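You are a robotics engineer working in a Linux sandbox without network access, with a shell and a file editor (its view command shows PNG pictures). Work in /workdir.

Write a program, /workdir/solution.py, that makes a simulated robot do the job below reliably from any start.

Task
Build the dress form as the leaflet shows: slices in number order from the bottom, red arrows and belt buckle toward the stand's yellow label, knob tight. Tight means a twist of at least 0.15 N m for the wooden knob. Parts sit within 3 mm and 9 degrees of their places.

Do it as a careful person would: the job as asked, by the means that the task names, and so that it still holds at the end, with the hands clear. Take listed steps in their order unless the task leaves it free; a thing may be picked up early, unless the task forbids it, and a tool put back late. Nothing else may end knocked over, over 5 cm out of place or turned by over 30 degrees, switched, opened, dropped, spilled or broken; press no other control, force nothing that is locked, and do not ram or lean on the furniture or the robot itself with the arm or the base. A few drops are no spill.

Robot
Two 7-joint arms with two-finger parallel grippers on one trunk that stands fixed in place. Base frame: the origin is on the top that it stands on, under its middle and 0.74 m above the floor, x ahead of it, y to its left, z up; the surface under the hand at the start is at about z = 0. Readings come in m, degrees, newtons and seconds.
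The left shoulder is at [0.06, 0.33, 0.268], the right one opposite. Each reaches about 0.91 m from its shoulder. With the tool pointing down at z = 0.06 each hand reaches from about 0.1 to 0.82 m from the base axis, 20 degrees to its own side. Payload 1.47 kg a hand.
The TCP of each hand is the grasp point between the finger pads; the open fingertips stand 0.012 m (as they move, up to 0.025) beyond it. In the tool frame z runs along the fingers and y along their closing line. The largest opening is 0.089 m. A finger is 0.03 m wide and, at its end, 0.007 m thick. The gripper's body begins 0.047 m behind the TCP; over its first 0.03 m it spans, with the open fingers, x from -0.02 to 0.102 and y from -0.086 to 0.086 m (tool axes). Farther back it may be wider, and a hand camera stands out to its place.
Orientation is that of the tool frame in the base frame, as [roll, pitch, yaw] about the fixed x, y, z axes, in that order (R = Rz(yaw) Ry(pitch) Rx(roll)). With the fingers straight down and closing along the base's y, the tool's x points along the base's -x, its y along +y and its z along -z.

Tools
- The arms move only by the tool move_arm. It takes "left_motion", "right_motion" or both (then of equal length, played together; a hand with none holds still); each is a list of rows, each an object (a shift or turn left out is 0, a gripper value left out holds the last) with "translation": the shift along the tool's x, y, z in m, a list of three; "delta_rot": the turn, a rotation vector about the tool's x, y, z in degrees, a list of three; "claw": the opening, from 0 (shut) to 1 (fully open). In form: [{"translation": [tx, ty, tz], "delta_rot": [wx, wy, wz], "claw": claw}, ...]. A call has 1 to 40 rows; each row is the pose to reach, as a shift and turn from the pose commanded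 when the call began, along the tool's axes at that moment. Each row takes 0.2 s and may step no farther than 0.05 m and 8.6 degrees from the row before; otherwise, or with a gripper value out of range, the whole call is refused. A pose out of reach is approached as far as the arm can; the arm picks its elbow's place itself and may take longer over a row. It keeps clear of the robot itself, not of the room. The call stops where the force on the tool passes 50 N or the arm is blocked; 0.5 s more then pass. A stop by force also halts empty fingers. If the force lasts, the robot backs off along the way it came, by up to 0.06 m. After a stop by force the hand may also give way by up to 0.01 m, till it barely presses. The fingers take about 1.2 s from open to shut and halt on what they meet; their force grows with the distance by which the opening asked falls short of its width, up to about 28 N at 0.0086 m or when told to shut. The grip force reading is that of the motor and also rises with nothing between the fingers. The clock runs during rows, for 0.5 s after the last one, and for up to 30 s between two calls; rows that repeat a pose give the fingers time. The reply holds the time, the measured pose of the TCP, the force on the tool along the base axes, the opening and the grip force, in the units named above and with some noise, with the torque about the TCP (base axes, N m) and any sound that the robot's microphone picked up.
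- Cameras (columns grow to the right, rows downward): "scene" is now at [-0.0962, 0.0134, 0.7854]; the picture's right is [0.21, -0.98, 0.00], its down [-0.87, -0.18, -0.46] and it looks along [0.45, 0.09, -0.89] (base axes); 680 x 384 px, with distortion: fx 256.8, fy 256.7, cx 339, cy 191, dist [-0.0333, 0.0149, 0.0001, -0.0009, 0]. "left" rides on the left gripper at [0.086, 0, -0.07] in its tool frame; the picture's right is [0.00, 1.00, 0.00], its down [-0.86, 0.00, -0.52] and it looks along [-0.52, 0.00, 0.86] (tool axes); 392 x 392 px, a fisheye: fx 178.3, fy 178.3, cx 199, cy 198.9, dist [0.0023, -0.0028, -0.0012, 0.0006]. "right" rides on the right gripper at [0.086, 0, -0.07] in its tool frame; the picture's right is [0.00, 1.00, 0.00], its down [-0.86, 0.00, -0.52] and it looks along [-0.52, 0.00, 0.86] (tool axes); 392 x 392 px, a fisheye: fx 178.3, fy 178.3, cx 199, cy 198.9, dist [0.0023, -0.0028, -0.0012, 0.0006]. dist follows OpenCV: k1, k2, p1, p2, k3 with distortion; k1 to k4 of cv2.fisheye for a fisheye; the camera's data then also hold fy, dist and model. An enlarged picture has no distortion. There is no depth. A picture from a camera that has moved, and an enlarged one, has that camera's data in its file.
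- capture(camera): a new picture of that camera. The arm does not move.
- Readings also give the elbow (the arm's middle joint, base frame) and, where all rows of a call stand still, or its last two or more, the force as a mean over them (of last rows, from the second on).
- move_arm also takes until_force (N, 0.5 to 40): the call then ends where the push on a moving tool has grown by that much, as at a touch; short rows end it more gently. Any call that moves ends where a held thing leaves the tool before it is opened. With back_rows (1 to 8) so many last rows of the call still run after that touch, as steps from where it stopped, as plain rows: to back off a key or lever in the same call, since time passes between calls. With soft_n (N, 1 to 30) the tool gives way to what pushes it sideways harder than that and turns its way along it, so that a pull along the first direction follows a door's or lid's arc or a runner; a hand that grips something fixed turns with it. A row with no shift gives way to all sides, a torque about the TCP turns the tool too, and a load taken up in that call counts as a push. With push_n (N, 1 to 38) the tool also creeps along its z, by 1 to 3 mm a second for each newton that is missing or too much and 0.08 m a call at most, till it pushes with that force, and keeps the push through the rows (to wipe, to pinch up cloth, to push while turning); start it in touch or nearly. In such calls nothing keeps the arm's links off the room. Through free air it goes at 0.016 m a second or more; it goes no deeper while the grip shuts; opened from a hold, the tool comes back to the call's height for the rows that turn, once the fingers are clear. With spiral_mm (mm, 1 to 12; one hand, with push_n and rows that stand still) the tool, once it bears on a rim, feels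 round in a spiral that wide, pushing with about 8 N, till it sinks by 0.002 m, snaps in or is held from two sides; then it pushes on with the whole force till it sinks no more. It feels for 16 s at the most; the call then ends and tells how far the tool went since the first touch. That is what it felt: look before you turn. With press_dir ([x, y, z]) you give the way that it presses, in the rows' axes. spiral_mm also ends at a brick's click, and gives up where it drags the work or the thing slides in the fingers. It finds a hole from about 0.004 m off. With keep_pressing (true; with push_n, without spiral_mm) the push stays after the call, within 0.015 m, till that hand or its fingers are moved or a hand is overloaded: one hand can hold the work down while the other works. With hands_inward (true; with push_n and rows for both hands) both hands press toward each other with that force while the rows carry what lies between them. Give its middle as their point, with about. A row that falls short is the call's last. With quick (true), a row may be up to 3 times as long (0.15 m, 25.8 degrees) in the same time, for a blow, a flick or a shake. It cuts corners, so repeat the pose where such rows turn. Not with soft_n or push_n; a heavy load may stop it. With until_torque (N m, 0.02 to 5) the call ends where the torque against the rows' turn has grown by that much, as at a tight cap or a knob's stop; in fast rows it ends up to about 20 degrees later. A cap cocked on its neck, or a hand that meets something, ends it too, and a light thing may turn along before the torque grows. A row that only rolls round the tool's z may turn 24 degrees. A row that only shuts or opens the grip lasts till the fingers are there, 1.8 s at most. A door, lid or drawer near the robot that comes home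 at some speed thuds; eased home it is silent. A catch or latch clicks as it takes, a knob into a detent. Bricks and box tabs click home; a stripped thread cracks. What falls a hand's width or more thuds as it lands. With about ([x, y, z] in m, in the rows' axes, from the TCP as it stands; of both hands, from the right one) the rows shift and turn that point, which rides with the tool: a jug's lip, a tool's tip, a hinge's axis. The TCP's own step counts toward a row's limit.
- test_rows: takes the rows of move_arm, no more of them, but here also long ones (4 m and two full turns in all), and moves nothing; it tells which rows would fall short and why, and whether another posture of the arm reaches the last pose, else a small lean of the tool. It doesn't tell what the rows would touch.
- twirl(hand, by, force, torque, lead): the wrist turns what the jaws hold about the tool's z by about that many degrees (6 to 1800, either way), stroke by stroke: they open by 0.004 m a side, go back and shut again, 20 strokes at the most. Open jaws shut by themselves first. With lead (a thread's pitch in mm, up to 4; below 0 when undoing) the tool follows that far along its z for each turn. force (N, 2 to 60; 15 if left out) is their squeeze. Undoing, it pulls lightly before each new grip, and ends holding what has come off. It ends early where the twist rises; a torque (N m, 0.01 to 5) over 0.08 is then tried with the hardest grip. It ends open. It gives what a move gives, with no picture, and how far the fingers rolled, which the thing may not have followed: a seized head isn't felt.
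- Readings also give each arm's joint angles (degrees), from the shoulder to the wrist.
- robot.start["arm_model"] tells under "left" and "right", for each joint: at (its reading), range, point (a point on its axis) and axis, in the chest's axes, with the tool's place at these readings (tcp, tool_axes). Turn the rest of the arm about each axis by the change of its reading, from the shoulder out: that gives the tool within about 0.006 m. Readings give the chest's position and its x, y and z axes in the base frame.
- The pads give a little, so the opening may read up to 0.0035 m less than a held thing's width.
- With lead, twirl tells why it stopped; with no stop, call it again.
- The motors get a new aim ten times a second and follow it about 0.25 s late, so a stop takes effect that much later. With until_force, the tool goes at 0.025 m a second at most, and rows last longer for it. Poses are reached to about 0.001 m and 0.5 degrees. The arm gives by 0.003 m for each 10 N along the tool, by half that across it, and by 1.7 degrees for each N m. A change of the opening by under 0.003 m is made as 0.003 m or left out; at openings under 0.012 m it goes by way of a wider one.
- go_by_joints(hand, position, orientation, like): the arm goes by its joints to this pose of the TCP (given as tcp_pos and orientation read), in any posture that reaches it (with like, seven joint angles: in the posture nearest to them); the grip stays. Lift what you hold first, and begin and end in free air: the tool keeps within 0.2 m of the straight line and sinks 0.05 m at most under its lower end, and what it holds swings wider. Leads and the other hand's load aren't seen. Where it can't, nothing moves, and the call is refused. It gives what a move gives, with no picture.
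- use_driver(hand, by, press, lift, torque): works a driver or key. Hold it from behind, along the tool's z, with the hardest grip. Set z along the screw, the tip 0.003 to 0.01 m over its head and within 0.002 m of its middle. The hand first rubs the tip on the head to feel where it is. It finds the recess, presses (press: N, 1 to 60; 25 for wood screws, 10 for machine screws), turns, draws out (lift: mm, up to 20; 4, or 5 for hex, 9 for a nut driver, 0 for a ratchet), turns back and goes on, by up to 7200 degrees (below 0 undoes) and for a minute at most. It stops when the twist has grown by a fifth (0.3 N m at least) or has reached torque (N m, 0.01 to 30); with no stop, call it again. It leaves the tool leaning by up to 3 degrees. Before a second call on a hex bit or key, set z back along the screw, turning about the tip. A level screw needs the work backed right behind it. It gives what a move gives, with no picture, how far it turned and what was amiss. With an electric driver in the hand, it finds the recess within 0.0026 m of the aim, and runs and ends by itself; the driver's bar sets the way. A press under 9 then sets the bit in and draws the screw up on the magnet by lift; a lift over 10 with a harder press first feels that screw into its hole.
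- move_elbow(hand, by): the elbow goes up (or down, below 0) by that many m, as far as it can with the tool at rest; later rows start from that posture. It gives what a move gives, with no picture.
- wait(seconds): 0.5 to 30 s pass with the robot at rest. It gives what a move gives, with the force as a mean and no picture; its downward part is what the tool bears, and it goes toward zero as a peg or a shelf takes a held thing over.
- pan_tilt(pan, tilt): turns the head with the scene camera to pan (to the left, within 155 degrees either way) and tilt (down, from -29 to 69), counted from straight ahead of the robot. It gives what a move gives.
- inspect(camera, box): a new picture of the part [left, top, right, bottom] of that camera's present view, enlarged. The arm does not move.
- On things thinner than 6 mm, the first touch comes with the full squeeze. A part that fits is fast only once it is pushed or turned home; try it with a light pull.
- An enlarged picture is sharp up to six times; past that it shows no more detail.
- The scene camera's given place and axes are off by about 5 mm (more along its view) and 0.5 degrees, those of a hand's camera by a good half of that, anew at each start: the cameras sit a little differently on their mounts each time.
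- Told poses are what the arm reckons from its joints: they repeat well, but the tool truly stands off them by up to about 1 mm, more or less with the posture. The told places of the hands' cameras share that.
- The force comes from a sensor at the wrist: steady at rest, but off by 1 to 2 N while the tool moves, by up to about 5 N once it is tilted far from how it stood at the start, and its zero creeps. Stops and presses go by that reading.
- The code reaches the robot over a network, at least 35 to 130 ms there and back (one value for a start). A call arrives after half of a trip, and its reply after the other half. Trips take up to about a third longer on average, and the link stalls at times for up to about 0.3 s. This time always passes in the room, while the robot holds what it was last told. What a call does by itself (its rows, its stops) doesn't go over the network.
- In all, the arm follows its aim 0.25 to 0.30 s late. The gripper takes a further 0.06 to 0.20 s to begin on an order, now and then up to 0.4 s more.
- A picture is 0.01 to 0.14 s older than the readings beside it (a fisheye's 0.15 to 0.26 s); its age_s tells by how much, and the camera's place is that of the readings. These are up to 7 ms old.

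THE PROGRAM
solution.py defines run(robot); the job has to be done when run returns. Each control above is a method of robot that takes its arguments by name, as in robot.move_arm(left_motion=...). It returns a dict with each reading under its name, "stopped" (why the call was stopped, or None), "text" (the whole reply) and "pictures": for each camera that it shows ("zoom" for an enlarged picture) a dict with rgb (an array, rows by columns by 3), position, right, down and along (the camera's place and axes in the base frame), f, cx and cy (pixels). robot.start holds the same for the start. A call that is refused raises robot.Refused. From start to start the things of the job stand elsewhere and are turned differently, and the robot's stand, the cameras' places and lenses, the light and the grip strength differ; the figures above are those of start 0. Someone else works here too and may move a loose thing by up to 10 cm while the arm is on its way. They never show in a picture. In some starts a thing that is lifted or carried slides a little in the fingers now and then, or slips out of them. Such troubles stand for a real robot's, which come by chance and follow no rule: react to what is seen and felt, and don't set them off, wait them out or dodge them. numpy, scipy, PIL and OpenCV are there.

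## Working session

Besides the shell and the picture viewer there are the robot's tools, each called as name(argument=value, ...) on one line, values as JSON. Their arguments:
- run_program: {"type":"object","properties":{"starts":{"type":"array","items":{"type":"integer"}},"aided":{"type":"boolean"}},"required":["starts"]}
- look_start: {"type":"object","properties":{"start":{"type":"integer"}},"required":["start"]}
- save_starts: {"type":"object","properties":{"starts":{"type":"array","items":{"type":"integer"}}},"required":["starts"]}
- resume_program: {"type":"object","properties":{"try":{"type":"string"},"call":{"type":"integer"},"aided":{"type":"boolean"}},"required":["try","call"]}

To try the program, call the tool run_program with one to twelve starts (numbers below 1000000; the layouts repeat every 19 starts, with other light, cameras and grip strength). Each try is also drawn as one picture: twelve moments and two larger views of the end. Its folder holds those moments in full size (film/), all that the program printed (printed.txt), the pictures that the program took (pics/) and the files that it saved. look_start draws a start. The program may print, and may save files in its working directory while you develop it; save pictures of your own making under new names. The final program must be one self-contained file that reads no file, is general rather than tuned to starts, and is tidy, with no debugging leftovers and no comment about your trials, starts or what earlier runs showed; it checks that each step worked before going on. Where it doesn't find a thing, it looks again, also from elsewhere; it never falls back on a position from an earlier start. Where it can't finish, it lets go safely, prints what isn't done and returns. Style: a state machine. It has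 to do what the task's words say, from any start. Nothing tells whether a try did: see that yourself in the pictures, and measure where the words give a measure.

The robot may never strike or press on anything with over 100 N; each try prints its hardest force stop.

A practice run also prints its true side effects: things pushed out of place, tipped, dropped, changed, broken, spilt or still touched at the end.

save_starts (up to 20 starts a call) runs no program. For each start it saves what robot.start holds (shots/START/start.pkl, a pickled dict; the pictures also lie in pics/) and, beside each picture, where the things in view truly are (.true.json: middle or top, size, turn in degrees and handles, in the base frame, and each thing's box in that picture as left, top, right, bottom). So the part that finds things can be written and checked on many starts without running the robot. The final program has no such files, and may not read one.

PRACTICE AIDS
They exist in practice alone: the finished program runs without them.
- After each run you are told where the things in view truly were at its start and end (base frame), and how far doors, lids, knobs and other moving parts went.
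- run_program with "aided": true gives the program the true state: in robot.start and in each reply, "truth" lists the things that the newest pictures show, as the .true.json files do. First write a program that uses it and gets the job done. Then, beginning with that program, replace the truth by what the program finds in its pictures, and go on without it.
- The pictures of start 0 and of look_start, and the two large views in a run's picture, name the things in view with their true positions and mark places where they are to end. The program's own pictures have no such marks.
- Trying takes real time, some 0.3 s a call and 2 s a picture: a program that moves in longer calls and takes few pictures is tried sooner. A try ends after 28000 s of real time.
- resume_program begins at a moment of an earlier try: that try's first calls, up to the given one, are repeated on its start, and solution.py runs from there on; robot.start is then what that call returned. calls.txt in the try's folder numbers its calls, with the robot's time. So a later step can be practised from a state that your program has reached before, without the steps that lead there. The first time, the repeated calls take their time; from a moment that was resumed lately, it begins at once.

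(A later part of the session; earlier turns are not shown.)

run_program(starts=[14,13], aided=true)

```text
start 14: the program ran to its end; ended at 375 s after 204 calls; force stops 0; side effects: none; picture: runs/011_start14/film.png
truly, at the start (base frame, m): dress form stand middle [0.336, 0.02, 0.138], turned -90.0 degrees; hem slice middle [0.348, -0.105, 0.015], turned -81.0 degrees; thigh slice middle [0.443, 0.145, 0.015], turned -104.0 degrees; hip slice middle [0.349, -0.21, 0.015], turned -85.0 degrees; high hip slice middle [0.258, 0.22, 0.015], turned 101.0 degrees; waist slice middle [0.266, -0.148, 0.015], turned 42.0 degrees; rib slice middle [0.208, 0.106, 0.015], turned -58.0 degrees; low bust slice middle [0.437, -0.209, 0.015], turned -104.0 degrees; high bust slice middle [0.342, 0.25, 0.015], turned -85.0 degrees; chest slice middle [0.439, -0.105, 0.015], turned -72.0 degrees; shoulder slice middle [0.346, 0.145, 0.015], turned -97.0 degrees; miniature belt middle [0.432, 0.29, 0.012], turned -99.0 degrees; neck block middle [0.315, 0.367, 0.016], turned 77.0 degrees; miniature choker middle [0.426, -0.378, 0.005], turned -147.0 degrees; wooden knob middle [0.098, -0.188, 0.016], turned -13.0 degrees; dress form board middle [0.346, 0.02, 0.003], turned -90.0 degrees
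truly, at the end (base frame, m): dress form stand middle [0.336, 0.02, 0.138], turned -90.0 degrees; hem slice middle [0.348, -0.105, 0.015], turned -81.0 degrees; thigh slice middle [0.443, 0.145, 0.015], turned -104.0 degrees; hip slice middle [0.349, -0.21, 0.015], turned -85.0 degrees; high hip slice middle [0.258, 0.22, 0.015], turned 101.0 degrees; waist slice middle [0.266, -0.148, 0.015], turned 42.0 degrees; rib slice middle [0.208, 0.106, 0.015], turned -58.0 degrees; low bust slice middle [0.437, -0.209, 0.015], turned -104.0 degrees; high bust slice middle [0.342, 0.25, 0.015], turned -85.0 degrees; chest slice middle [0.439, -0.105, 0.015], turned -72.0 degrees; shoulder slice middle [0.346, 0.145, 0.015], turned -97.0 degrees; miniature belt middle [0.432, 0.29, 0.012], turned -99.0 degrees; neck block middle [0.315, 0.367, 0.016], turned 77.0 degrees; miniature choker middle [0.426, -0.378, 0.005], turned -147.0 degrees; wooden knob middle [0.098, -0.188, 0.016], turned -13.0 degrees; white small plug middle [0.211, -0.659, 0.006], turned -90.0 degrees
left rib slice 4 43.6
left high hip slice 2 55.6
left neck block 4 83.7
left high bust slice 4 100.4
left shoulder slice 4 115.1
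left miniature belt 4 133.4
left thigh slice 4 159.2
right wooden knob 1 185.3
right waist slice 4 211.7
right hem slice 4 245.4
right hip slice 4 271.8
right miniature choker 4 293.0
right low bust slice 4 317.0
right chest slice 4 345.5

start 13: the program ran to its end; ended at 319 s after 180 calls; force stops 0; side effects: none; picture: runs/011_start13/film.png
truly, at the start (base frame, m): dress form stand middle [0.286, 0.07, 0.138], turned -90.0 degrees; hem slice middle [0.298, -0.055, 0.015], turned -81.0 degrees; thigh slice middle [0.393, 0.195, 0.015], turned -104.0 degrees; hip slice middle [0.299, -0.16, 0.015], turned -85.0 degrees; high hip slice middle [0.166, 0.038, 0.015], turned 169.0 degrees; waist slice middle [0.179, -0.082, 0.015], turned 99.0 degrees; rib slice middle [0.219, 0.187, 0.015], turned -180.0 degrees; low bust slice middle [0.387, -0.159, 0.015], turned -104.0 degrees; high bust slice middle [0.39, 0.427, 0.014], turned -161.0 degrees; chest slice middle [0.389, -0.055, 0.015], turned -72.0 degrees; shoulder slice middle [0.296, 0.195, 0.015], turned -97.0 degrees; miniature belt middle [0.445, 0.337, 0.011], turned 4.0 degrees; neck block middle [0.272, 0.41, 0.016], turned 169.0 degrees; miniature choker middle [0.411, -0.243, 0.011], turned -138.0 degrees; wooden knob middle [0.31, -0.298, 0.014], turned -4.0 degrees; dress form leaflet middle [0.566, 0.039, 0.133], turned -90.0 degrees
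truly, at the end (base frame, m): dress form stand middle [0.286, 0.07, 0.138], turned -90.0 degrees; hem slice middle [0.298, -0.055, 0.015], turned -81.0 degrees; thigh slice middle [0.393, 0.195, 0.015], turned -104.0 degrees; hip slice middle [0.299, -0.16, 0.015], turned -85.0 degrees; high hip slice middle [0.166, 0.038, 0.015], turned 169.0 degrees; waist slice middle [0.179, -0.082, 0.015], turned 99.0 degrees; rib slice middle [0.219, 0.187, 0.015], turned -180.0 degrees; low bust slice middle [0.387, -0.159, 0.015], turned -104.0 degrees; high bust slice middle [0.39, 0.427, 0.014], turned -161.0 degrees; chest slice middle [0.389, -0.055, 0.015], turned -72.0 degrees; shoulder slice middle [0.296, 0.195, 0.015], turned -97.0 degrees; miniature belt middle [0.445, 0.337, 0.011], turned 4.0 degrees; neck block middle [0.272, 0.41, 0.016], turned 169.0 degrees; miniature choker middle [0.411, -0.243, 0.011], turned -138.0 degrees; wooden knob middle [0.31, -0.298, 0.014], turned -4.0 degrees; wiring chart middle [0.4, -0.81, 0.172], turned -90.0 degrees
left rib slice 0 7.9
left neck block 2 22.4
left shoulder slice 3 39.9
left high bust slice 4 58.4
left thigh slice 4 83.4
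left miniature belt 1 88.2
right high hip slice 4 130.5
right waist slice 4 160.5
right hem slice 4 182.2
right hip slice 4 205.3
right wooden knob 4 228.8
right low bust slice 4 241.9
right chest slice 4 265.9
right miniature choker 4 289.5
```

```bash
cd /workdir; cat > dev/show.py <<'E'
import pickle,sys,cv2,numpy as np
def mosaic(ims,cols,out,sc=1):
    ims=[cv2.resize(i,None,fx=sc,fy=sc,interpolation=cv2.INTER_AREA) if sc!=1 else i for i in ims]
    H=max(i.shape[0] for i in ims); W=max(i.shape[1] for i in ims); rows=(len(ims)+cols-1)//cols
    M=np.zeros((rows*H,cols*W,3),np.uint8)
    for k,i in enumerate(ims): M[k//cols*H:k//cols*H+i.shape[0],k%cols*W:k%cols*W+i.shape[1]]=i
    cv2.imwrite(out,M[:,:,::-1])
if __name__=='__main__':
    T,S=pickle.load(open(sys.argv[1],'rb'))
    mosaic([s['rgb'] for s in S if s['tag'] in sys.argv[5:]],int(sys.argv[3]),sys.argv[2],float(sys.argv[4]))
E
python3 dev/show.py runs/011_start13/shots.pkl view/a.png 3 0.75 tile whole; python3 - <<'E'
import pickle,sys
sys.path.insert(0,'dev')
from show import mosaic
S=pickle.load(open('runs/011_start13/shots.pkl','rb'))[1]; S2=pickle.load(open('runs/011_start14/shots.pkl','rb'))[1]
mosaic([s['rgb'] for s in S if s['tag'] in('foot','post','wooden knob')]+[s['rgb'] for s in S2 if s['tag'] in('foot','wooden knob')],6,'view/b.png',0.7)
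print([round(s['f']) for s in S[:7]])
E
```

```text
[324, 969, 976, 976, 1272, 1281, 1270]
```

View /workdir/view/a.png

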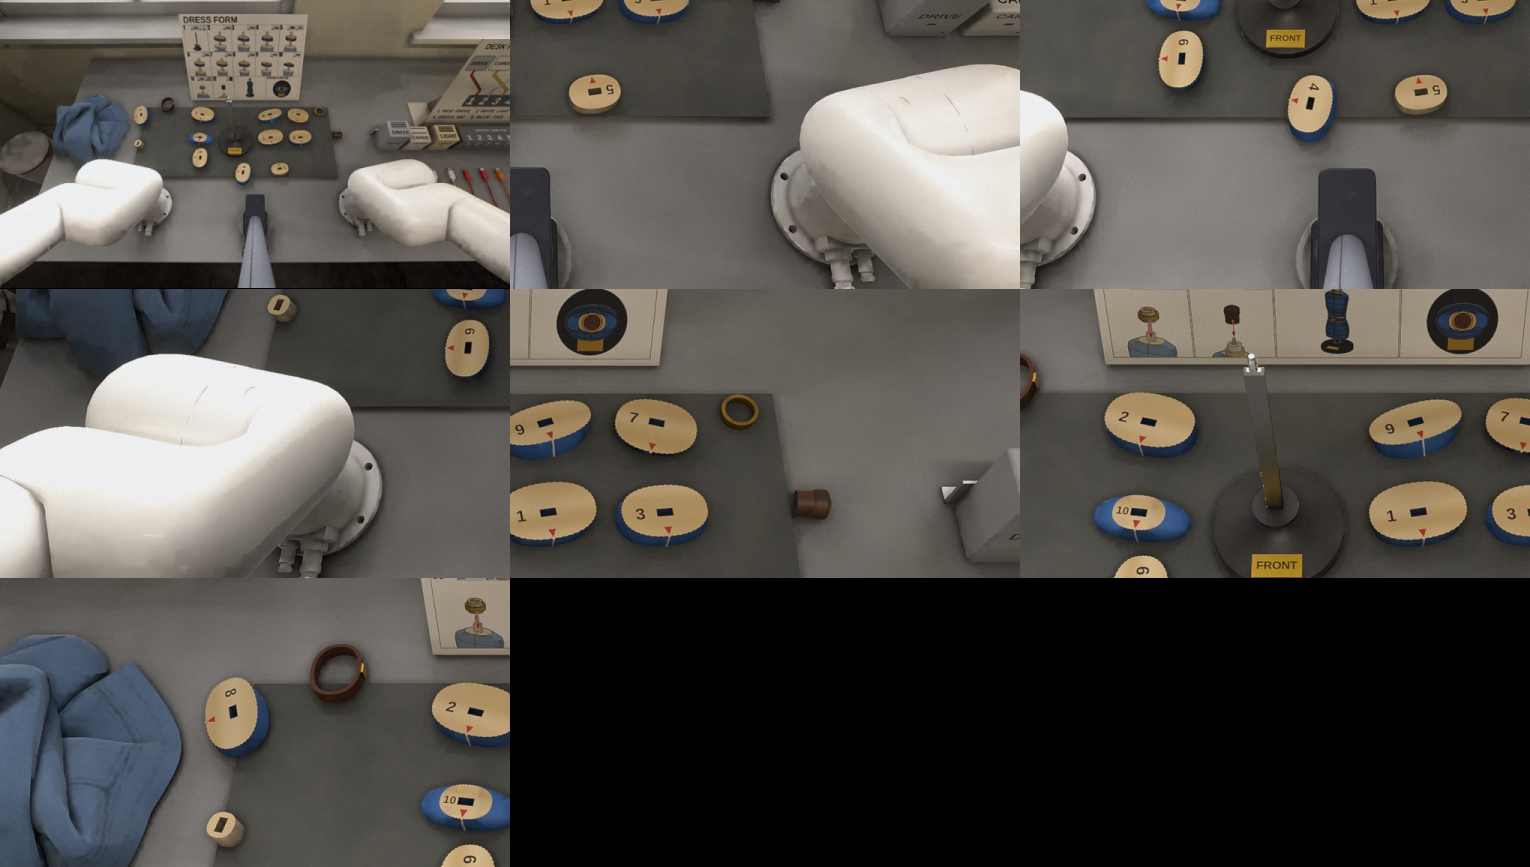

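View /workdir/view/b.png

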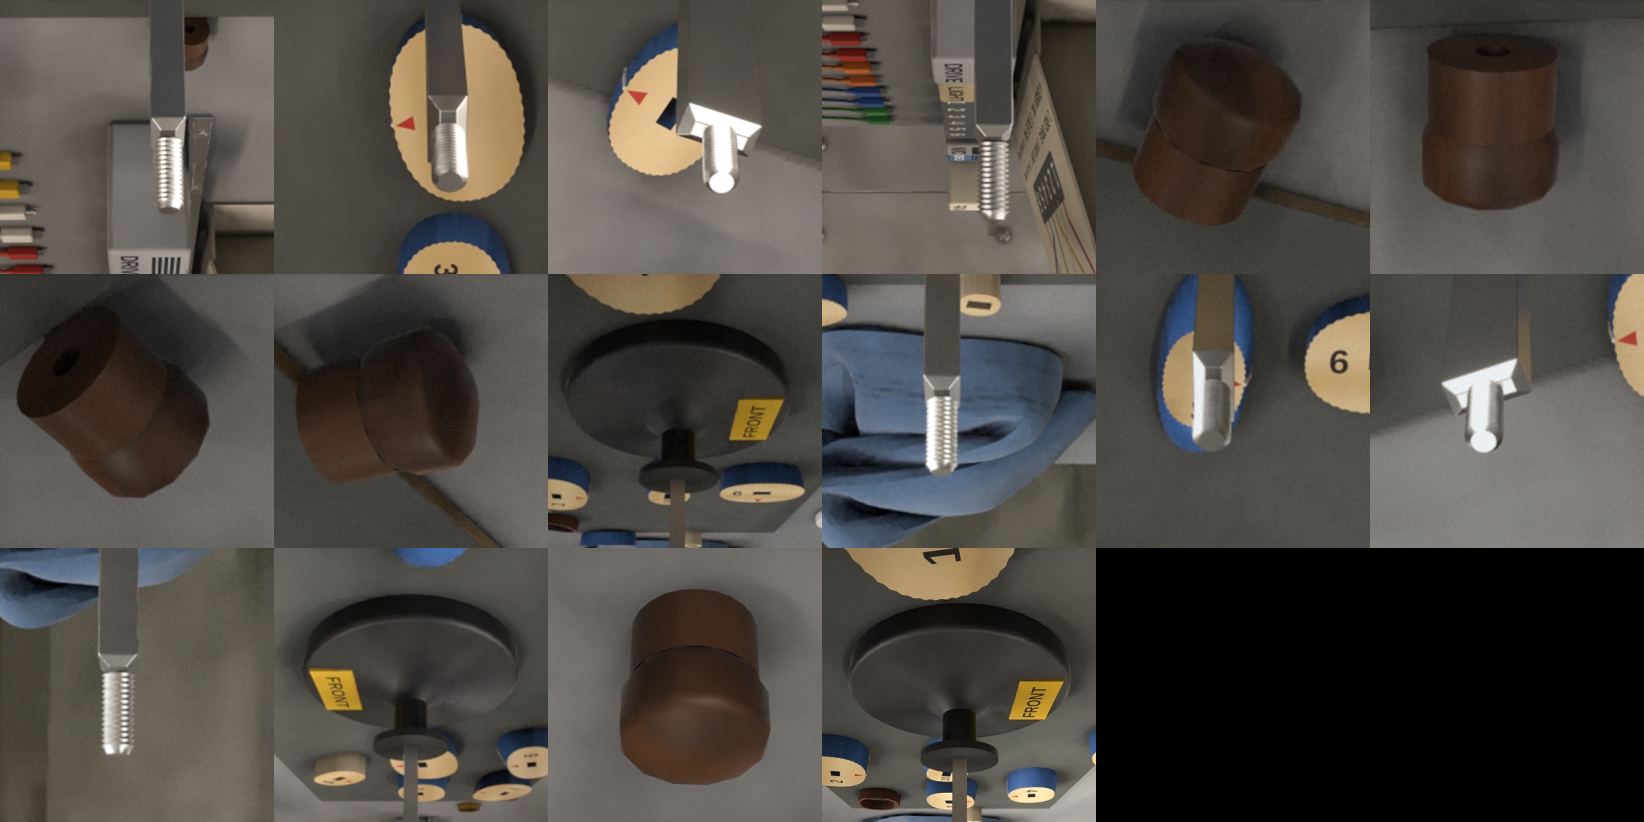

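```bash
cd /workdir && ls -la . src dev runs | head -100 && cat src/a_head.py src/c_view.py
```

```text
.:
total 56
drwxr-xr-x  9 agent agent  4096 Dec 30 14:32 .
drwxr-xr-x 22 root  root   4096 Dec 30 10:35 ..
drwxr-xr-x  2 agent agent  4096 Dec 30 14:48 dev
drwxr-xr-x  2 agent agent  4096 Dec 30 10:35 pics
drwxr-xr-x 13 agent agent  4096 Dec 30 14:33 runs
drwxr-xr-x 21 agent agent  4096 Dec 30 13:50 shots
-rw-r--r--  1 agent agent 20395 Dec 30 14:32 solution.py
drwxr-xr-x  2 agent agent  4096 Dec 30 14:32 src
drwxr-xr-x  3 agent agent  4096 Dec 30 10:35 start0
drwxr-xr-x  2 agent agent  4096 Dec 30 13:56 view

dev:
total 76
drwxr-xr-x 2 agent agent 4096 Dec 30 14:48 .
drwxr-xr-x 9 agent agent 4096 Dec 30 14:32 ..
-rw-r--r-- 1 agent agent 3596 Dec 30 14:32 col.py
-rw-r--r-- 1 agent agent 1041 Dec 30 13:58 e1.py
-rw-r--r-- 1 agent agent 1008 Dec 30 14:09 e2.py
-rw-r--r-- 1 agent agent 1382 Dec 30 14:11 e3.py
-rw-r--r-- 1 agent agent 1587 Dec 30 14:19 e4.py
-rw-r--r-- 1 agent agent  958 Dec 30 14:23 e5.py
-rw-r--r-- 1 agent agent  508 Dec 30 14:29 e6.py
-rw-r--r-- 1 agent agent 1110 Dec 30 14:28 g1.py
-rw-r--r-- 1 agent agent  772 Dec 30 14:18 k1.py
-rw-r--r-- 1 agent agent  522 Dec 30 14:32 k2.py
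-rw-r--r-- 1 agent agent 2548 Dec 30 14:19 kin0.py
-rw-r--r-- 1 agent agent 4050 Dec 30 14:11 lib0.py
-rw-r--r-- 1 agent agent 1241 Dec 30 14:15 m1.py
-rw-r--r-- 1 agent agent  595 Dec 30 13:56 mos.py
-rw-r--r-- 1 agent agent  836 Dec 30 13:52 ov.py
-rw-r--r-- 1 agent agent 1938 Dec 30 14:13 prof.py
-rw-r--r-- 1 agent agent  612 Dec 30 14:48 show.py

runs:
total 52
drwxr-xr-x 13 agent agent 4096 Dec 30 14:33 .
drwxr-xr-x  9 agent agent 4096 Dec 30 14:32 ..
drwxr-xr-x  3 agent agent 4096 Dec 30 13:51 002_start1
drwxr-xr-x  4 agent agent 4096 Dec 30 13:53 003_start14
drwxr-xr-x  4 agent agent 4096 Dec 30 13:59 004_start14
drwxr-xr-x  4 agent agent 4096 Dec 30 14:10 005_start14
drwxr-xr-x  4 agent agent 4096 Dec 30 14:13 006_start14
drwxr-xr-x  4 agent agent 4096 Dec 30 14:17 007_start14
drwxr-xr-x  4 agent agent 4096 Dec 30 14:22 008_start14
drwxr-xr-x  3 agent agent 4096 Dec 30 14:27 009_start14
drwxr-xr-x  4 agent agent 4096 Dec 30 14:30 010_start10
drwxr-xr-x  4 agent agent 4096 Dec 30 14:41 011_start13
drwxr-xr-x  4 agent agent 4096 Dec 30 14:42 011_start14

src:
total 32
drwxr-xr-x 2 agent agent 4096 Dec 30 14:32 .
drwxr-xr-x 9 agent agent 4096 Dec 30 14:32 ..
-rw-r--r-- 1 agent agent 2675 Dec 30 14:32 a_head.py
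-rw-r--r-- 1 agent agent  279 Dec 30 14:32 c_view.py
-rw-r--r-- 1 agent agent 7680 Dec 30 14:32 e_room.py
-rw-r--r-- 1 agent agent 6157 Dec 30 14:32 f_arm.py
"""Builds the dress form of the leaflet: slices, belt, neck, choker and knob on the stand's post.

Lengths are in metres and angles in degrees. A pose is a 4 x 4 matrix. A part's frame has its
origin under the middle of its hole, z up, and its arrow or buckle toward -y.
"""
from dataclasses import dataclass

import cv2
import numpy as np
from scipy import ndimage
from scipy.optimize import least_squares, linear_sum_assignment
from scipy.spatial.transform import Rotation

# ---------------------------------------------------------------------------------- poses

UP = np.array([0.0, 0.0, 1.0])
norm = np.linalg.norm
inv = np.linalg.inv


def turn(axis, degrees):
    return Rotation.from_euler(axis, degrees, degrees=True).as_matrix()


def frame(position=(0, 0, 0), rotation=np.eye(3)):
    pose = np.eye(4)
    pose[:3, :3], pose[:3, 3] = rotation, position
    return pose


def level(position, yaw):
    return frame(position, turn("z", yaw))


def twist(vector):
    """The pose of a shift (three values) and a rotation vector in radians (three more)."""
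    return frame(vector[:3], Rotation.from_rotvec(vector[3:6]).as_matrix())


def rotation_vector(pose):
    return Rotation.from_matrix(pose[..., :3, :3]).as_rotvec()


def carry(pose, points):
    return np.asarray(points, float) @ pose[:3, :3].T + pose[:3, 3]


def shifted(pose, offset):
    return frame(offset) @ pose


def at_height(pose, z):
    return shifted(pose, UP * (z - pose[2, 3]))


def between(start, end, share):
    swing = Rotation.from_rotvec(share * rotation_vector(inv(start) @ end)).as_matrix()
    return frame(start[:3, 3] + share * (end - start)[:3, 3], start[:3, :3] @ swing)


def distance(a, b):
    return norm((a - b)[:3, 3])


def angle(a, b):
    return np.degrees(norm(rotation_vector(inv(a) @ b)))


def stations(path, step=0.05, degrees=15):
    """The path's poses, with others in between so that none is far from the next."""
    poses = [path[0]]
    for last, pose in zip(path, path[1:]):
        count = max(1, int(np.ceil(max(distance(last, pose) / step, angle(last, pose) / degrees))))
        poses += [between(last, pose, k / count) for k in range(1, count + 1)]
    return poses


def yaw_of(pose):
    return np.degrees(np.arctan2(pose[1, 0] - pose[0, 1], pose[0, 0] + pose[1, 1]))


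def tilt_of(pose):
    return np.degrees(np.arccos(np.clip(pose[2, 2], -1, 1)))


def wrap(degrees, period=360):
    return (degrees + period / 2) % period - period / 2


def hand_axes(heading, lean):
    """Fingers down, the camera toward `heading`, and the wrist leaning to the camera's side."""
    return turn("z", heading) @ turn("y", lean) @ np.diag([1.0, -1.0, -1.0])


def camera_pose(picture):
    axes = np.transpose([picture["right"], picture["down"], picture["along"]])
    return frame(picture["position"], Rotation.from_matrix(axes).as_matrix())
class View:
    def __init__(self, picture, correction=np.eye(4)):
        self.picture=picture
```

```bash
cd /workdir && cat src/e_room.py src/f_arm.py
```

```text
# ---------------------------------------------------------------------------------- keeping clear

OPEN = 0.089
FINGER_HALF_WIDTH = 0.015
TRAVEL_HEIGHT = 0.38


def fingertip(opening):
    """How far the fingertips stand beyond the TCP; they advance as they close."""
    return np.interp(opening, [0.025, 0.04, 0.055, 0.07, OPEN], [0.0248, 0.0238, 0.0217, 0.018, 0.012])


def hand_balls(*openings):
    """Balls (x, y, z, radius) in the tool frame that outline the hand at these openings."""
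    balls = [(0.094, 0, -0.084, 0.018), (0.06, 0, -0.11, 0.012), (-0.044, 0, -0.103, 0.02),
             (0, 0, -0.15, 0.045), (0, 0, -0.19, 0.05), (0, 0, -0.25, 0.055)]
    for side in (-1, 1):
        balls += [(0.101, side * 0.013, -0.0665, 0.002), (0.113, side * 0.013, -0.087, 0.002),
                  (-0.057, side * 0.018, -0.085, 0.002), (-0.057, side * 0.018, -0.122, 0.002),
                  (0.005, side * 0.024, -0.075, 0.03), (0.003, side * 0.02, -0.115, 0.037)]
        for opening in openings:
            tip, inner = fingertip(opening), opening / 2
            balls += [(x, side * (inner + y), tip - z, 0.0005) for y in (0, 0.007)
                      for x in (-FINGER_HALF_WIDTH, 0, FINGER_HALF_WIDTH) for z in (0, 0.015, 0.03)]
            balls += [(0, side * (inner + 0.007), tip - 0.019, 0.009),
                      (0, side * (inner + 0.01), tip - 0.046, 0.015),
                      (0, side * (inner + 0.031), tip - 0.075, 0.015)]
    return np.array(balls, float)


class Room:
    """What the arms must not touch: upright prisms with rounded ends, and convex solids."""

    def __init__(self):
        self.prisms = []
        self.solids = []
        self.add_solid([(UP, (0, 0, 0))])
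        self.add_prism((0, 0), 0.055, 0.05)
        self.add_prism((-0.01, 0), 0.045, 1.0)
        for y in (-0.33, 0.33):
            self.add_prism((0.06, y), 0.068, 0.2)
            self.add_prism((0.06, y), 0.105, 0.36, bottom=0.16)

    def add_prism(self, middle, radius, top, bottom=-1.0, yaw=0.0, half_length=0.0):
        along = np.radians(yaw)
        self.prisms.append((*middle[:2], np.cos(along), np.sin(along), half_length, radius, bottom, top))

    def add_solid(self, faces):
        """Each face is an outward normal and a point on the face."""
        normals = np.array([np.divide(normal, norm(normal)) for normal, _ in faces])
        self.solids.append((normals, (normals * [point for _, point in faces]).sum(1)))

    def gap(self, points, radii):
        """The smallest gap left by balls with these middles (..., balls, 3)."""
        x, y, cos, sin, half_length, radius, bottom, top = np.array(self.prisms).T
        dx, dy, z = points[..., 0, None] - x, points[..., 1, None] - y, points[..., 2, None]
        beside = np.hypot(np.maximum(abs(dx * cos + dy * sin) - half_length, 0), dy * cos - dx * sin) - radius
        beyond = np.maximum(z - top, bottom - z)
        gaps = np.where((beside > 0) & (beyond > 0), np.hypot(beside, beyond), np.maximum(beside, beyond)).min(-1)
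        for normals, offsets in self.solids:
            gaps = np.minimum(gaps, (points @ normals.T - offsets).max(-1))
        return (gaps - radii).min(-1)

    def hand_gap(self, path, balls):
        """The smallest gap that the hand leaves on its way along the poses."""
        return self.gap(np.array([carry(pose, balls[:, :3]) for pose in stations(path, 0.04, 6)]), balls[:, 3]).min()


class Chain:
    """The kinematics of one arm, for many postures at once."""

    LINK_RADII = np.array([0.09, 0.07, 0.07, 0.07, 0.065, 0.06])

    def __init__(self, model, chest):
        self.rest = np.array(model["at"])
        self.low, self.high = np.array(model["range"]).T
        self.points = carry(chest, model["point"])
        axes = np.array(model["axis"]) @ chest[:3, :3].T
        self.axes = axes / norm(axes, axis=1)[:, None]
        self.tool = chest @ frame(model["tcp"], Rotation.from_matrix(np.transpose(model["tool_axes"])).as_matrix())
        self.shoulder = self.points[0]
        self.side = np.sign(self.shoulder[1])
        self.skew = np.array([np.cross(np.eye(3), axis) for axis in self.axes])

    def forward(self, postures):
        """The tool's pose, and a point and the axis of each joint."""
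        turned = np.radians(postures - self.rest)[..., None, None]
        joints = np.eye(3) + np.sin(turned) * self.skew + (1 - np.cos(turned)) * (self.skew @ self.skew)
        moved = np.tile(np.eye(4), (len(postures), 1, 1))
        points, axes = np.zeros((2, len(postures), 7, 3))
        for j in range(7):
            points[:, j] = moved[:, :3, :3] @ self.points[j] + moved[:, :3, 3]
            axes[:, j] = moved[:, :3, :3] @ self.axes[j]
            moved[:, :3, :3] = moved[:, :3, :3] @ joints[:, j]
            moved[:, :3, 3] = points[:, j] - moved[:, :3, :3] @ self.points[j]
        return moved @ self.tool, points, axes

    def solve(self, pose, postures):
        """The postures nearest to the given ones that reach the pose, and which of them do."""
        for _ in range(25):
            tools, points, axes = self.forward(postures)
            miss = np.hstack([pose[:3, 3] - tools[:, :3, 3], 0.25 * rotation_vector(pose @ inv(tools))])
            if abs(miss).max() < 2e-4:
                break
            slopes = np.concatenate([np.cross(axes, tools[:, None, :3, 3] - points), 0.25 * axes], 2)
            square = slopes.transpose(0, 2, 1) @ slopes + 1e-4 * np.eye(6)
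            step = (slopes @ np.linalg.solve(square, miss[..., None]))[..., 0]
            postures = postures + np.degrees(step) / np.maximum(1, abs(step).max(1) / 0.4)[:, None]
        return postures, norm(miss, axis=1) < 1e-3

    def bearing(self, position):
        """The direction of a place as seen from the shoulder."""
        return np.degrees(np.arctan2(position[1] - self.shoulder[1], position[0] - self.shoulder[0]))

    def postures(self, pose):
        bearing = -self.side * self.bearing(carry(pose, (0, 0, -0.15)))
        heading = -self.side * np.degrees(np.arctan2(pose[1, 0], pose[0, 0]))
        seeds = [(bearing + swivel, lift, -0.7 * swivel, 110, 0, 80, wrap(bearing - heading))
                 for swivel in range(-75, 76, 15) for lift in (-30, 30)]
        postures, reached = self.solve(pose, np.array(seeds, float))
        postures[:, ::2] = wrap(postures[:, ::2])
        return postures[reached]

    def slack(self, postures):
        """Degrees left to the nearest joint limit or to a stretched wrist."""
        to_limit = np.minimum(postures - self.low, self.high - postures).min(-1)
        return np.minimum(to_limit, postures[..., 5])

    def links(self, postures):
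        """Middles of balls along the elbow and forearm; LINK_RADII are their radii."""
        _, points, axes = self.forward(postures)
        forearm = -self.side * axes[:, 4]
        return np.stack([points[:, 3]] + [points[:, 4] - back * forearm for back in (0.32, 0.24, 0.16, 0.08, 0)], 1)

    def rate(self, postures, path, room):
        """How well each posture can follow the path of poses from its first one; -inf if it cannot."""
        slack, gap, elbow = np.full((3, len(postures)), np.inf)
        for pose in stations(path, 0.07, 20):
            postures, reached = self.solve(pose, postures)
            links = self.links(postures)
            slack = np.minimum(slack, np.where(reached, self.slack(postures), -1))
            gap = np.minimum(gap, room.gap(links, self.LINK_RADII))
            elbow = np.minimum(elbow, links[:, 0, 2])
        score = elbow + 0.006 * np.minimum(slack, 25) + np.minimum(gap, 0.03)
        return np.where((slack > 6) & (gap > 0) & (elbow > 0.38), score, -np.inf)


# ---------------------------------------------------------------------------------- the robot

class Trouble(Exception):
    """A step did not work out; the state machine decides how to go on."""


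class Eye:
    """One camera. `correction` takes its told pose to its true one."""

    def __init__(self, robot, name):
        self.robot, self.name = robot, name
        self.lens = robot.start["pictures"][name]
        self.correction = np.eye(4)

    def pixels(self, rays):
        """Where directions in the camera's frame fall in its whole picture."""
        k, off_axis = self.lens["dist"], np.maximum(np.hypot(rays[:, 0], rays[:, 1]), 1e-9)
        if self.lens["model"] == "fisheye":
            bent = np.arctan2(off_axis, rays[:, 2])
        else:
            bent = off_axis / np.maximum(rays[:, 2], 1e-3)
        bent = bent * (1 + k[0] * bent ** 2 + k[1] * bent ** 4)
        return rays[:, :2] * (self.lens["f"] * bent / off_axis)[:, None] + (self.lens["cx"], self.lens["cy"])

    def zoom(self, told, points):
        """An enlarged picture that holds the points, taken from the told pose of the camera."""
        height, width = self.lens["rgb"].shape[:2]
        pixels = self.pixels(carry(inv(told @ self.correction), points))
        low = np.clip(pixels.min(0), 0, (width - 20, height - 20))
        high = np.clip(pixels.max(0), low + 20, (width, height))
        reply = self.robot.inspect(camera=self.name, box=[int(round(v)) for v in (*low, *high)])
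        return View(reply["pictures"]["zoom"], self.correction)


class Arm:
    """One arm with its hand and camera. `aim` follows the pose that the robot was last told."""

    def __init__(self, robot, name):
        self.robot, self.name = robot, name
        start = robot.start
        self.readings = start
        chest = frame(start["chest position"], Rotation.from_matrix(np.transpose(start["chest axes"])).as_matrix())
        self.chain = Chain(start["arm_model"][name], chest)
        self.eye = Eye(robot, name)
        self.mount = inv(self.pose) @ camera_pose(start["pictures"][name])
        self.aim = self.pose
        self.calibrated = False
        self.parked = False

    def read(self, key):
        return np.array(self.readings[f"{self.name}_{key}"], float)

    @property
    def pose(self):
        return frame(self.read("tcp_pos"), turn("xyz", self.read("orientation")))

    @property
    def opening(self):
        return float(self.read("gripper_width"))

    @property
    def posture(self):
        return self.read("joint angles")[None]

    @property
    def lens_in_hand(self):
        return self.mount @ self.eye.correction

    def rows(self, path, step):
        relative = [inv(self.aim) @ pose for pose in stations([self.aim, *path], step, 6)[1:]]
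        return [{"translation": row[:3, 3].tolist(), "delta_rot": np.degrees(rotation_vector(row)).tolist()}
                for row in relative]

    def move(self, *path, step=0.035, opening=None, settle=False, **options):
        """Goes along the poses; gives the reason if the robot stopped on the way."""
        rows = self.rows(path, step)
        if opening is not None:
            rows[0]["claw"] = float(np.clip(opening / OPEN, 0, 1))
        if settle:
            rows += [dict(rows[-1]), dict(rows[-1])]
        self.parked = False
        self.readings = self.robot.move_arm(**{f"{self.name}_motion": rows}, **options)
        stopped, start, end = self.readings["stopped"], self.aim, path[-1]
        if "soft_n" in options or "push_n" in options:
            self.aim = self.pose
        elif stopped and len(path) == 1 and distance(start, end) > 1e-4:
            way = (end - start)[:3, 3]
            self.aim = between(start, end, (self.pose - start)[:3, 3] @ way / (way @ way))
        else:
            self.aim = end
        if distance(self.aim, self.pose) > 0.004 or angle(self.aim, self.pose) > 2:
            self.aim = self.pose
        return stopped

    def go(self, *path, **options):
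        """A move through free air, which has to arrive."""
        stopped = self.move(*path, **options)
        if stopped or distance(self.pose, path[-1]) > 0.004 or angle(self.pose, path[-1]) > 2:
            raise Trouble(f"the {self.name} hand did not arrive ({stopped or 'out of reach'})")

    def set_opening(self, opening):
        self.readings = self.robot.move_arm(**{f"{self.name}_motion": [{"claw": float(min(opening / OPEN, 1))}]})

    def rise(self):
        if self.aim[2, 3] < TRAVEL_HEIGHT - 0.005:
            self.go(at_height(self.aim, TRAVEL_HEIGHT))

    def swing(self, pose, posture):
        """Goes by the joints from one high pose to another."""
        self.parked = False
        euler = Rotation.from_matrix(pose[:3, :3]).as_euler("xyz", degrees=True)
        try:
            self.readings = self.robot.go_by_joints(hand=self.name, position=pose[:3, 3].tolist(),
                                                    orientation=euler.tolist(), like=posture.tolist())
        except self.robot.Refused as refusal:
            raise Trouble(f"the {self.name} arm cannot go there: {refusal}") from None
        self.aim = pose
        if self.readings["stopped"] or distance(self.pose, pose) > 0.004:
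            self.aim = self.pose
            raise Trouble(f"the {self.name} arm was held up ({self.readings['stopped']})")

    def plan(self, path, room):
        """(Score, posture) for coming down from travel height and following the path, or None."""
        path = [at_height(path[0], max(TRAVEL_HEIGHT, path[0][2, 3]))] + list(path)
        postures = self.chain.postures(path[0])
        if len(postures):
            scores = self.chain.rate(postures, path, room) - 1e-4 * abs(postures - self.posture).max(1)
            if np.isfinite(scores.max()):
                return scores.max(), postures[scores.argmax()]
        return None

    def can_follow(self, path, room):
        """Whether the arm can go on along the path as it stands."""
        return np.isfinite(self.chain.rate(self.posture, [self.aim] + list(path), room)[0])

    def look(self, points):
        return self.eye.zoom(self.pose @ self.mount, points)
```

```bash
cd /workdir && cat dev/col.py; cat dev/mos.py dev/show.py; cat dev/e4.py
```

```text
import pickle
def truth_room(T,skip=None):
    room=Room(); S=np.array(T['dress form stand']['centre'])
    room.add_prism(S,0.062,0.03); room.add_prism(S,0.02,0.06); room.add_prism(S,0.025,0.28)
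    room.add_solid([((-0.866,0,0.5),(S[0]+0.16,0,0)),(UP,(0,0,0.27))])
    for sg in (-1,1): room.add_solid([((0,-sg*1.2,1),(0,S[1]+sg*0.44,0)),(UP,(0,0,0.3))])
    for n,t in T.items():
        if any(k in n for k in('slice','belt','neck','choker','knob')) and n!=skip:
            a,b=t['size'][:2]; room.add_prism(t['centre'],b/2,t['foot_top_z'][1],yaw=t['yaw'],half_length=(a-b)/2)
    return room
def park(arm):
    arm.rise(); side=arm.chain.side
    arm.swing(frame((0.2,side*0.64,0.42),hand_axes(side*90,0)),np.array([15,-45,-45,106,-31,107,60.]))
def reach(arm,T,room):
    balls=hand_balls(OPEN)
    if room.hand_gap([T],balls)<0.008: return False
    if arm.aim[2,3]<0.3 and room.hand_gap([arm.aim,T],balls)>0.008 and angle(arm.aim,T)<170 and arm.can_follow([T],room):
        try: arm.go(T,settle=True); return True
        except Trouble as e: print(e)
    pl=arm.plan([T],room)
    if pl is None: return False
    arm.rise(); arm.swing(at_height(T,max(TRAVEL_HEIGHT,T[2,3])),pl[1]); arm.go(T,settle=True)
    return True
def lookpose(arm,P,head,lean,d):
    R=hand_axes(head,lean); return frame(P-R@carry(arm.mount,(0,0,d)),R)
def cube(c,r,z0,z1): return np.array([(c[0]+r*np.cos(a),c[1]+r*np.sin(a),z) for a in np.arange(12)*np.pi/6 for z in (z0,z1)])
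def run(robot):
    T={t['name']:t for t in robot.start['truth']}; shots=[]
    arms={h:Arm(robot,h) for h in('left','right')}
    for a in arms.values(): a.rise()
    for a in arms.values(): park(a)
    robot.pan_tilt(pan=0,tilt=64)
    r=robot.capture(camera='scene'); T.update({t['name']:t for t in r['truth']})
    shots.append(dict(r['pictures']['scene'],tag='whole',cam='scene'))
    eye=Eye(robot,'scene'); told=camera_pose(r['pictures']['scene'])
    S=np.array(T['dress form stand']['centre'])
    for x in (0.14,0.40):
        for y in (-0.32,0,0.32):
            v=eye.zoom(told,[(x+dx,S[1]+y+dy,0.01) for dx in(-0.16,0.16) for dy in (-0.2,0.2)]); shots.append(dict(v.picture,tag='tile',cam='scene'))
    room=truth_room(T)
    for h,arm in arms.items() if VIEWS else ():
        names=[n for n in T if any(k in n for k in('slice','belt','neck','choker','knob')) and (T[n]['centre'][1]>S[1])==(h=='left')]
        names.sort(key=lambda n:T[n]['centre'][0])
        for n in names+['dress form stand']:
            t=T[n]; P=np.array([*t['centre'][:2],t['foot_top_z'][1]]); br=arm.chain.bearing(P); k=0
            if 'stand' in n:
                for head,lean,d,z in ((arm.chain.side*90,35,0.2,0.04),(180,10,0.2,0.04),(arm.chain.side*135,20,0.2,0.04),(arm.chain.side*90,35,0.2,0.26),(arm.chain.side*90,0,0.17,0.26),(arm.chain.side*20,0,0.17,0.26),(arm.chain.side*90,50,0.19,0.26)):
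                    P[2]=z
                    if reach(arm,lookpose(arm,P,head,lean,d),room):
                        v=arm.look(cube(P,0.065,0,0.06) if z<0.1 else cube(P,0.015,0.24,0.272)); shots.append(dict(v.picture,tag='foot' if z<0.1 else 'post',cam=h,mount=arm.mount))
                continue
            for head,lean in ((-80,0),(0,-20),(80,0),(130,25),(-130,25),(40,25),(-40,25),(0,0)):
                if k<VIEWS and reach(arm,lookpose(arm,P,br+head,lean,0.155),room):
                    k+=1; v=arm.look(cube(P,t['size'][0]/2+0.008,*t['foot_top_z'])); shots.append(dict(v.picture,tag=n,cam=h,mount=arm.mount))
            print(h,n,k,arm.readings['clock'])
        park(arm)
    pickle.dump((T,shots),open('shots.pkl','wb'))
import sys, cv2, numpy as np
# mos.py out cols scale files...
out,cols,sc=sys.argv[1],int(sys.argv[2]),float(sys.argv[3])
ims=[]
for f in sys.argv[4:]:
    im=cv2.imread(f); im=cv2.resize(im,None,fx=sc,fy=sc,interpolation=cv2.INTER_AREA if sc<1 else cv2.INTER_CUBIC)
    cv2.putText(im,f.split('/')[-1][:-4],(4,14),0,0.45,(0,255,255),1); ims.append(im)
H=max(i.shape[0] for i in ims); W=max(i.shape[1] for i in ims)
rows=(len(ims)+cols-1)//cols
M=np.zeros((rows*H,cols*W,3),np.uint8)
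for k,i in enumerate(ims): M[k//cols*H:k//cols*H+i.shape[0],k%cols*W:k%cols*W+i.shape[1]]=i
cv2.imwrite(out,M)
import pickle,sys,cv2,numpy as np
def mosaic(ims,cols,out,sc=1):
    ims=[cv2.resize(i,None,fx=sc,fy=sc,interpolation=cv2.INTER_AREA) if sc!=1 else i for i in ims]
    H=max(i.shape[0] for i in ims); W=max(i.shape[1] for i in ims); rows=(len(ims)+cols-1)//cols
    M=np.zeros((rows*H,cols*W,3),np.uint8)
    for k,i in enumerate(ims): M[k//cols*H:k//cols*H+i.shape[0],k%cols*W:k%cols*W+i.shape[1]]=i
    cv2.imwrite(out,M[:,:,::-1])
if __name__=='__main__':
    T,S=pickle.load(open(sys.argv[1],'rb'))
    mosaic([s['rgb'] for s in S if s['tag'] in sys.argv[5:]],int(sys.argv[3]),sys.argv[2],float(sys.argv[4]))

def run(robot):
    b=Bot(robot); T=b.truth; h='right'
    S=np.array([0.336,0.02,0.269])
    b.go('left',[0.36,0.40,0.42],tool(180))
    t=T['hem slice']; c=np.array(t['centre']); yaw=t['yaw']; th=35
    u=Rz(yaw)@[1,0,0]; v=Rz(yaw)@[0,1,0]; R=tool(yaw,th)
    low=R@[0.015,0,tip(0.057)]
    p=np.array([c[0],c[1],0.007])+u*0.009-low
    
    swing(b,h,[p[0],p[1],0.36],R,p)
    b.go(h,p+[0,0,0.05],R,claw=0.82)
    b.go(h,p,R,step=0.02)
    b.go(h,p,R)
    b.claw(h,0)
    P,Q=b.pose(h); slot=Q.T@(c-v*0.002+[0,0,-0.009]-P); Rin=Q.T@Rz(yaw)
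    b.zoom(h,c,0.04,'held')
    b.go(h,p+[0,0,0.03],step=0.01)
    b.go(h,[p[0],p[1],0.32])
    R2=Rz(-90)@Rin.T
    def at(z,dx=0,dy=0): return np.array([S[0]+dx,S[1]+dy,z])-R2@slot
    b.go(h,at(0.29),R2)
    b.go(h,at(0.274),R2)
    b.zoom(h,S,0.04,'held over post')
    b.zoom('scene',S+[0,-0.03,0.03],0.08,'held over post')
    b.go(h,at(0.235,0,0),R2,step=0.005,until_force=6)
    b.go(h,at(0.235),R2,step=0.005,until_force=6)
    for dx,dy in ((0.001,0),(0.002,0),(0,0),(-0.001,0),(-0.002,0),(0,0),(0,0.001),(0,0.002),(0,0),(0,-0.001),(0,-0.002),(0,0)):
        b.go(h,at(0.235,dx,dy),R2)
    true(b,"stand","hem")
    r=b.go(h,at(0.15),R2,step=0.015,soft_n=2); print(r['clock'])
    r=b.go(h,at(0.07),R2,step=0.015,soft_n=2); print(r['clock'])
    b.zoom('scene',S+[0,-0.03,-0.1],0.13,'low')
    P,Q=b.pose(h)
    r=b.go(h,P-[0,0,0.03],None,step=0.005,until_force=6); print(r['clock'], 'slice bottom',b.pose(h)[0]+b.pose(h)[1]@slot)
    b.claw(h,0.85)
    P,Q=b.pose(h)
    b.go(h,P-Q[:,2]*0.05)
    true(b,"stand","hem")
    b.save()
```

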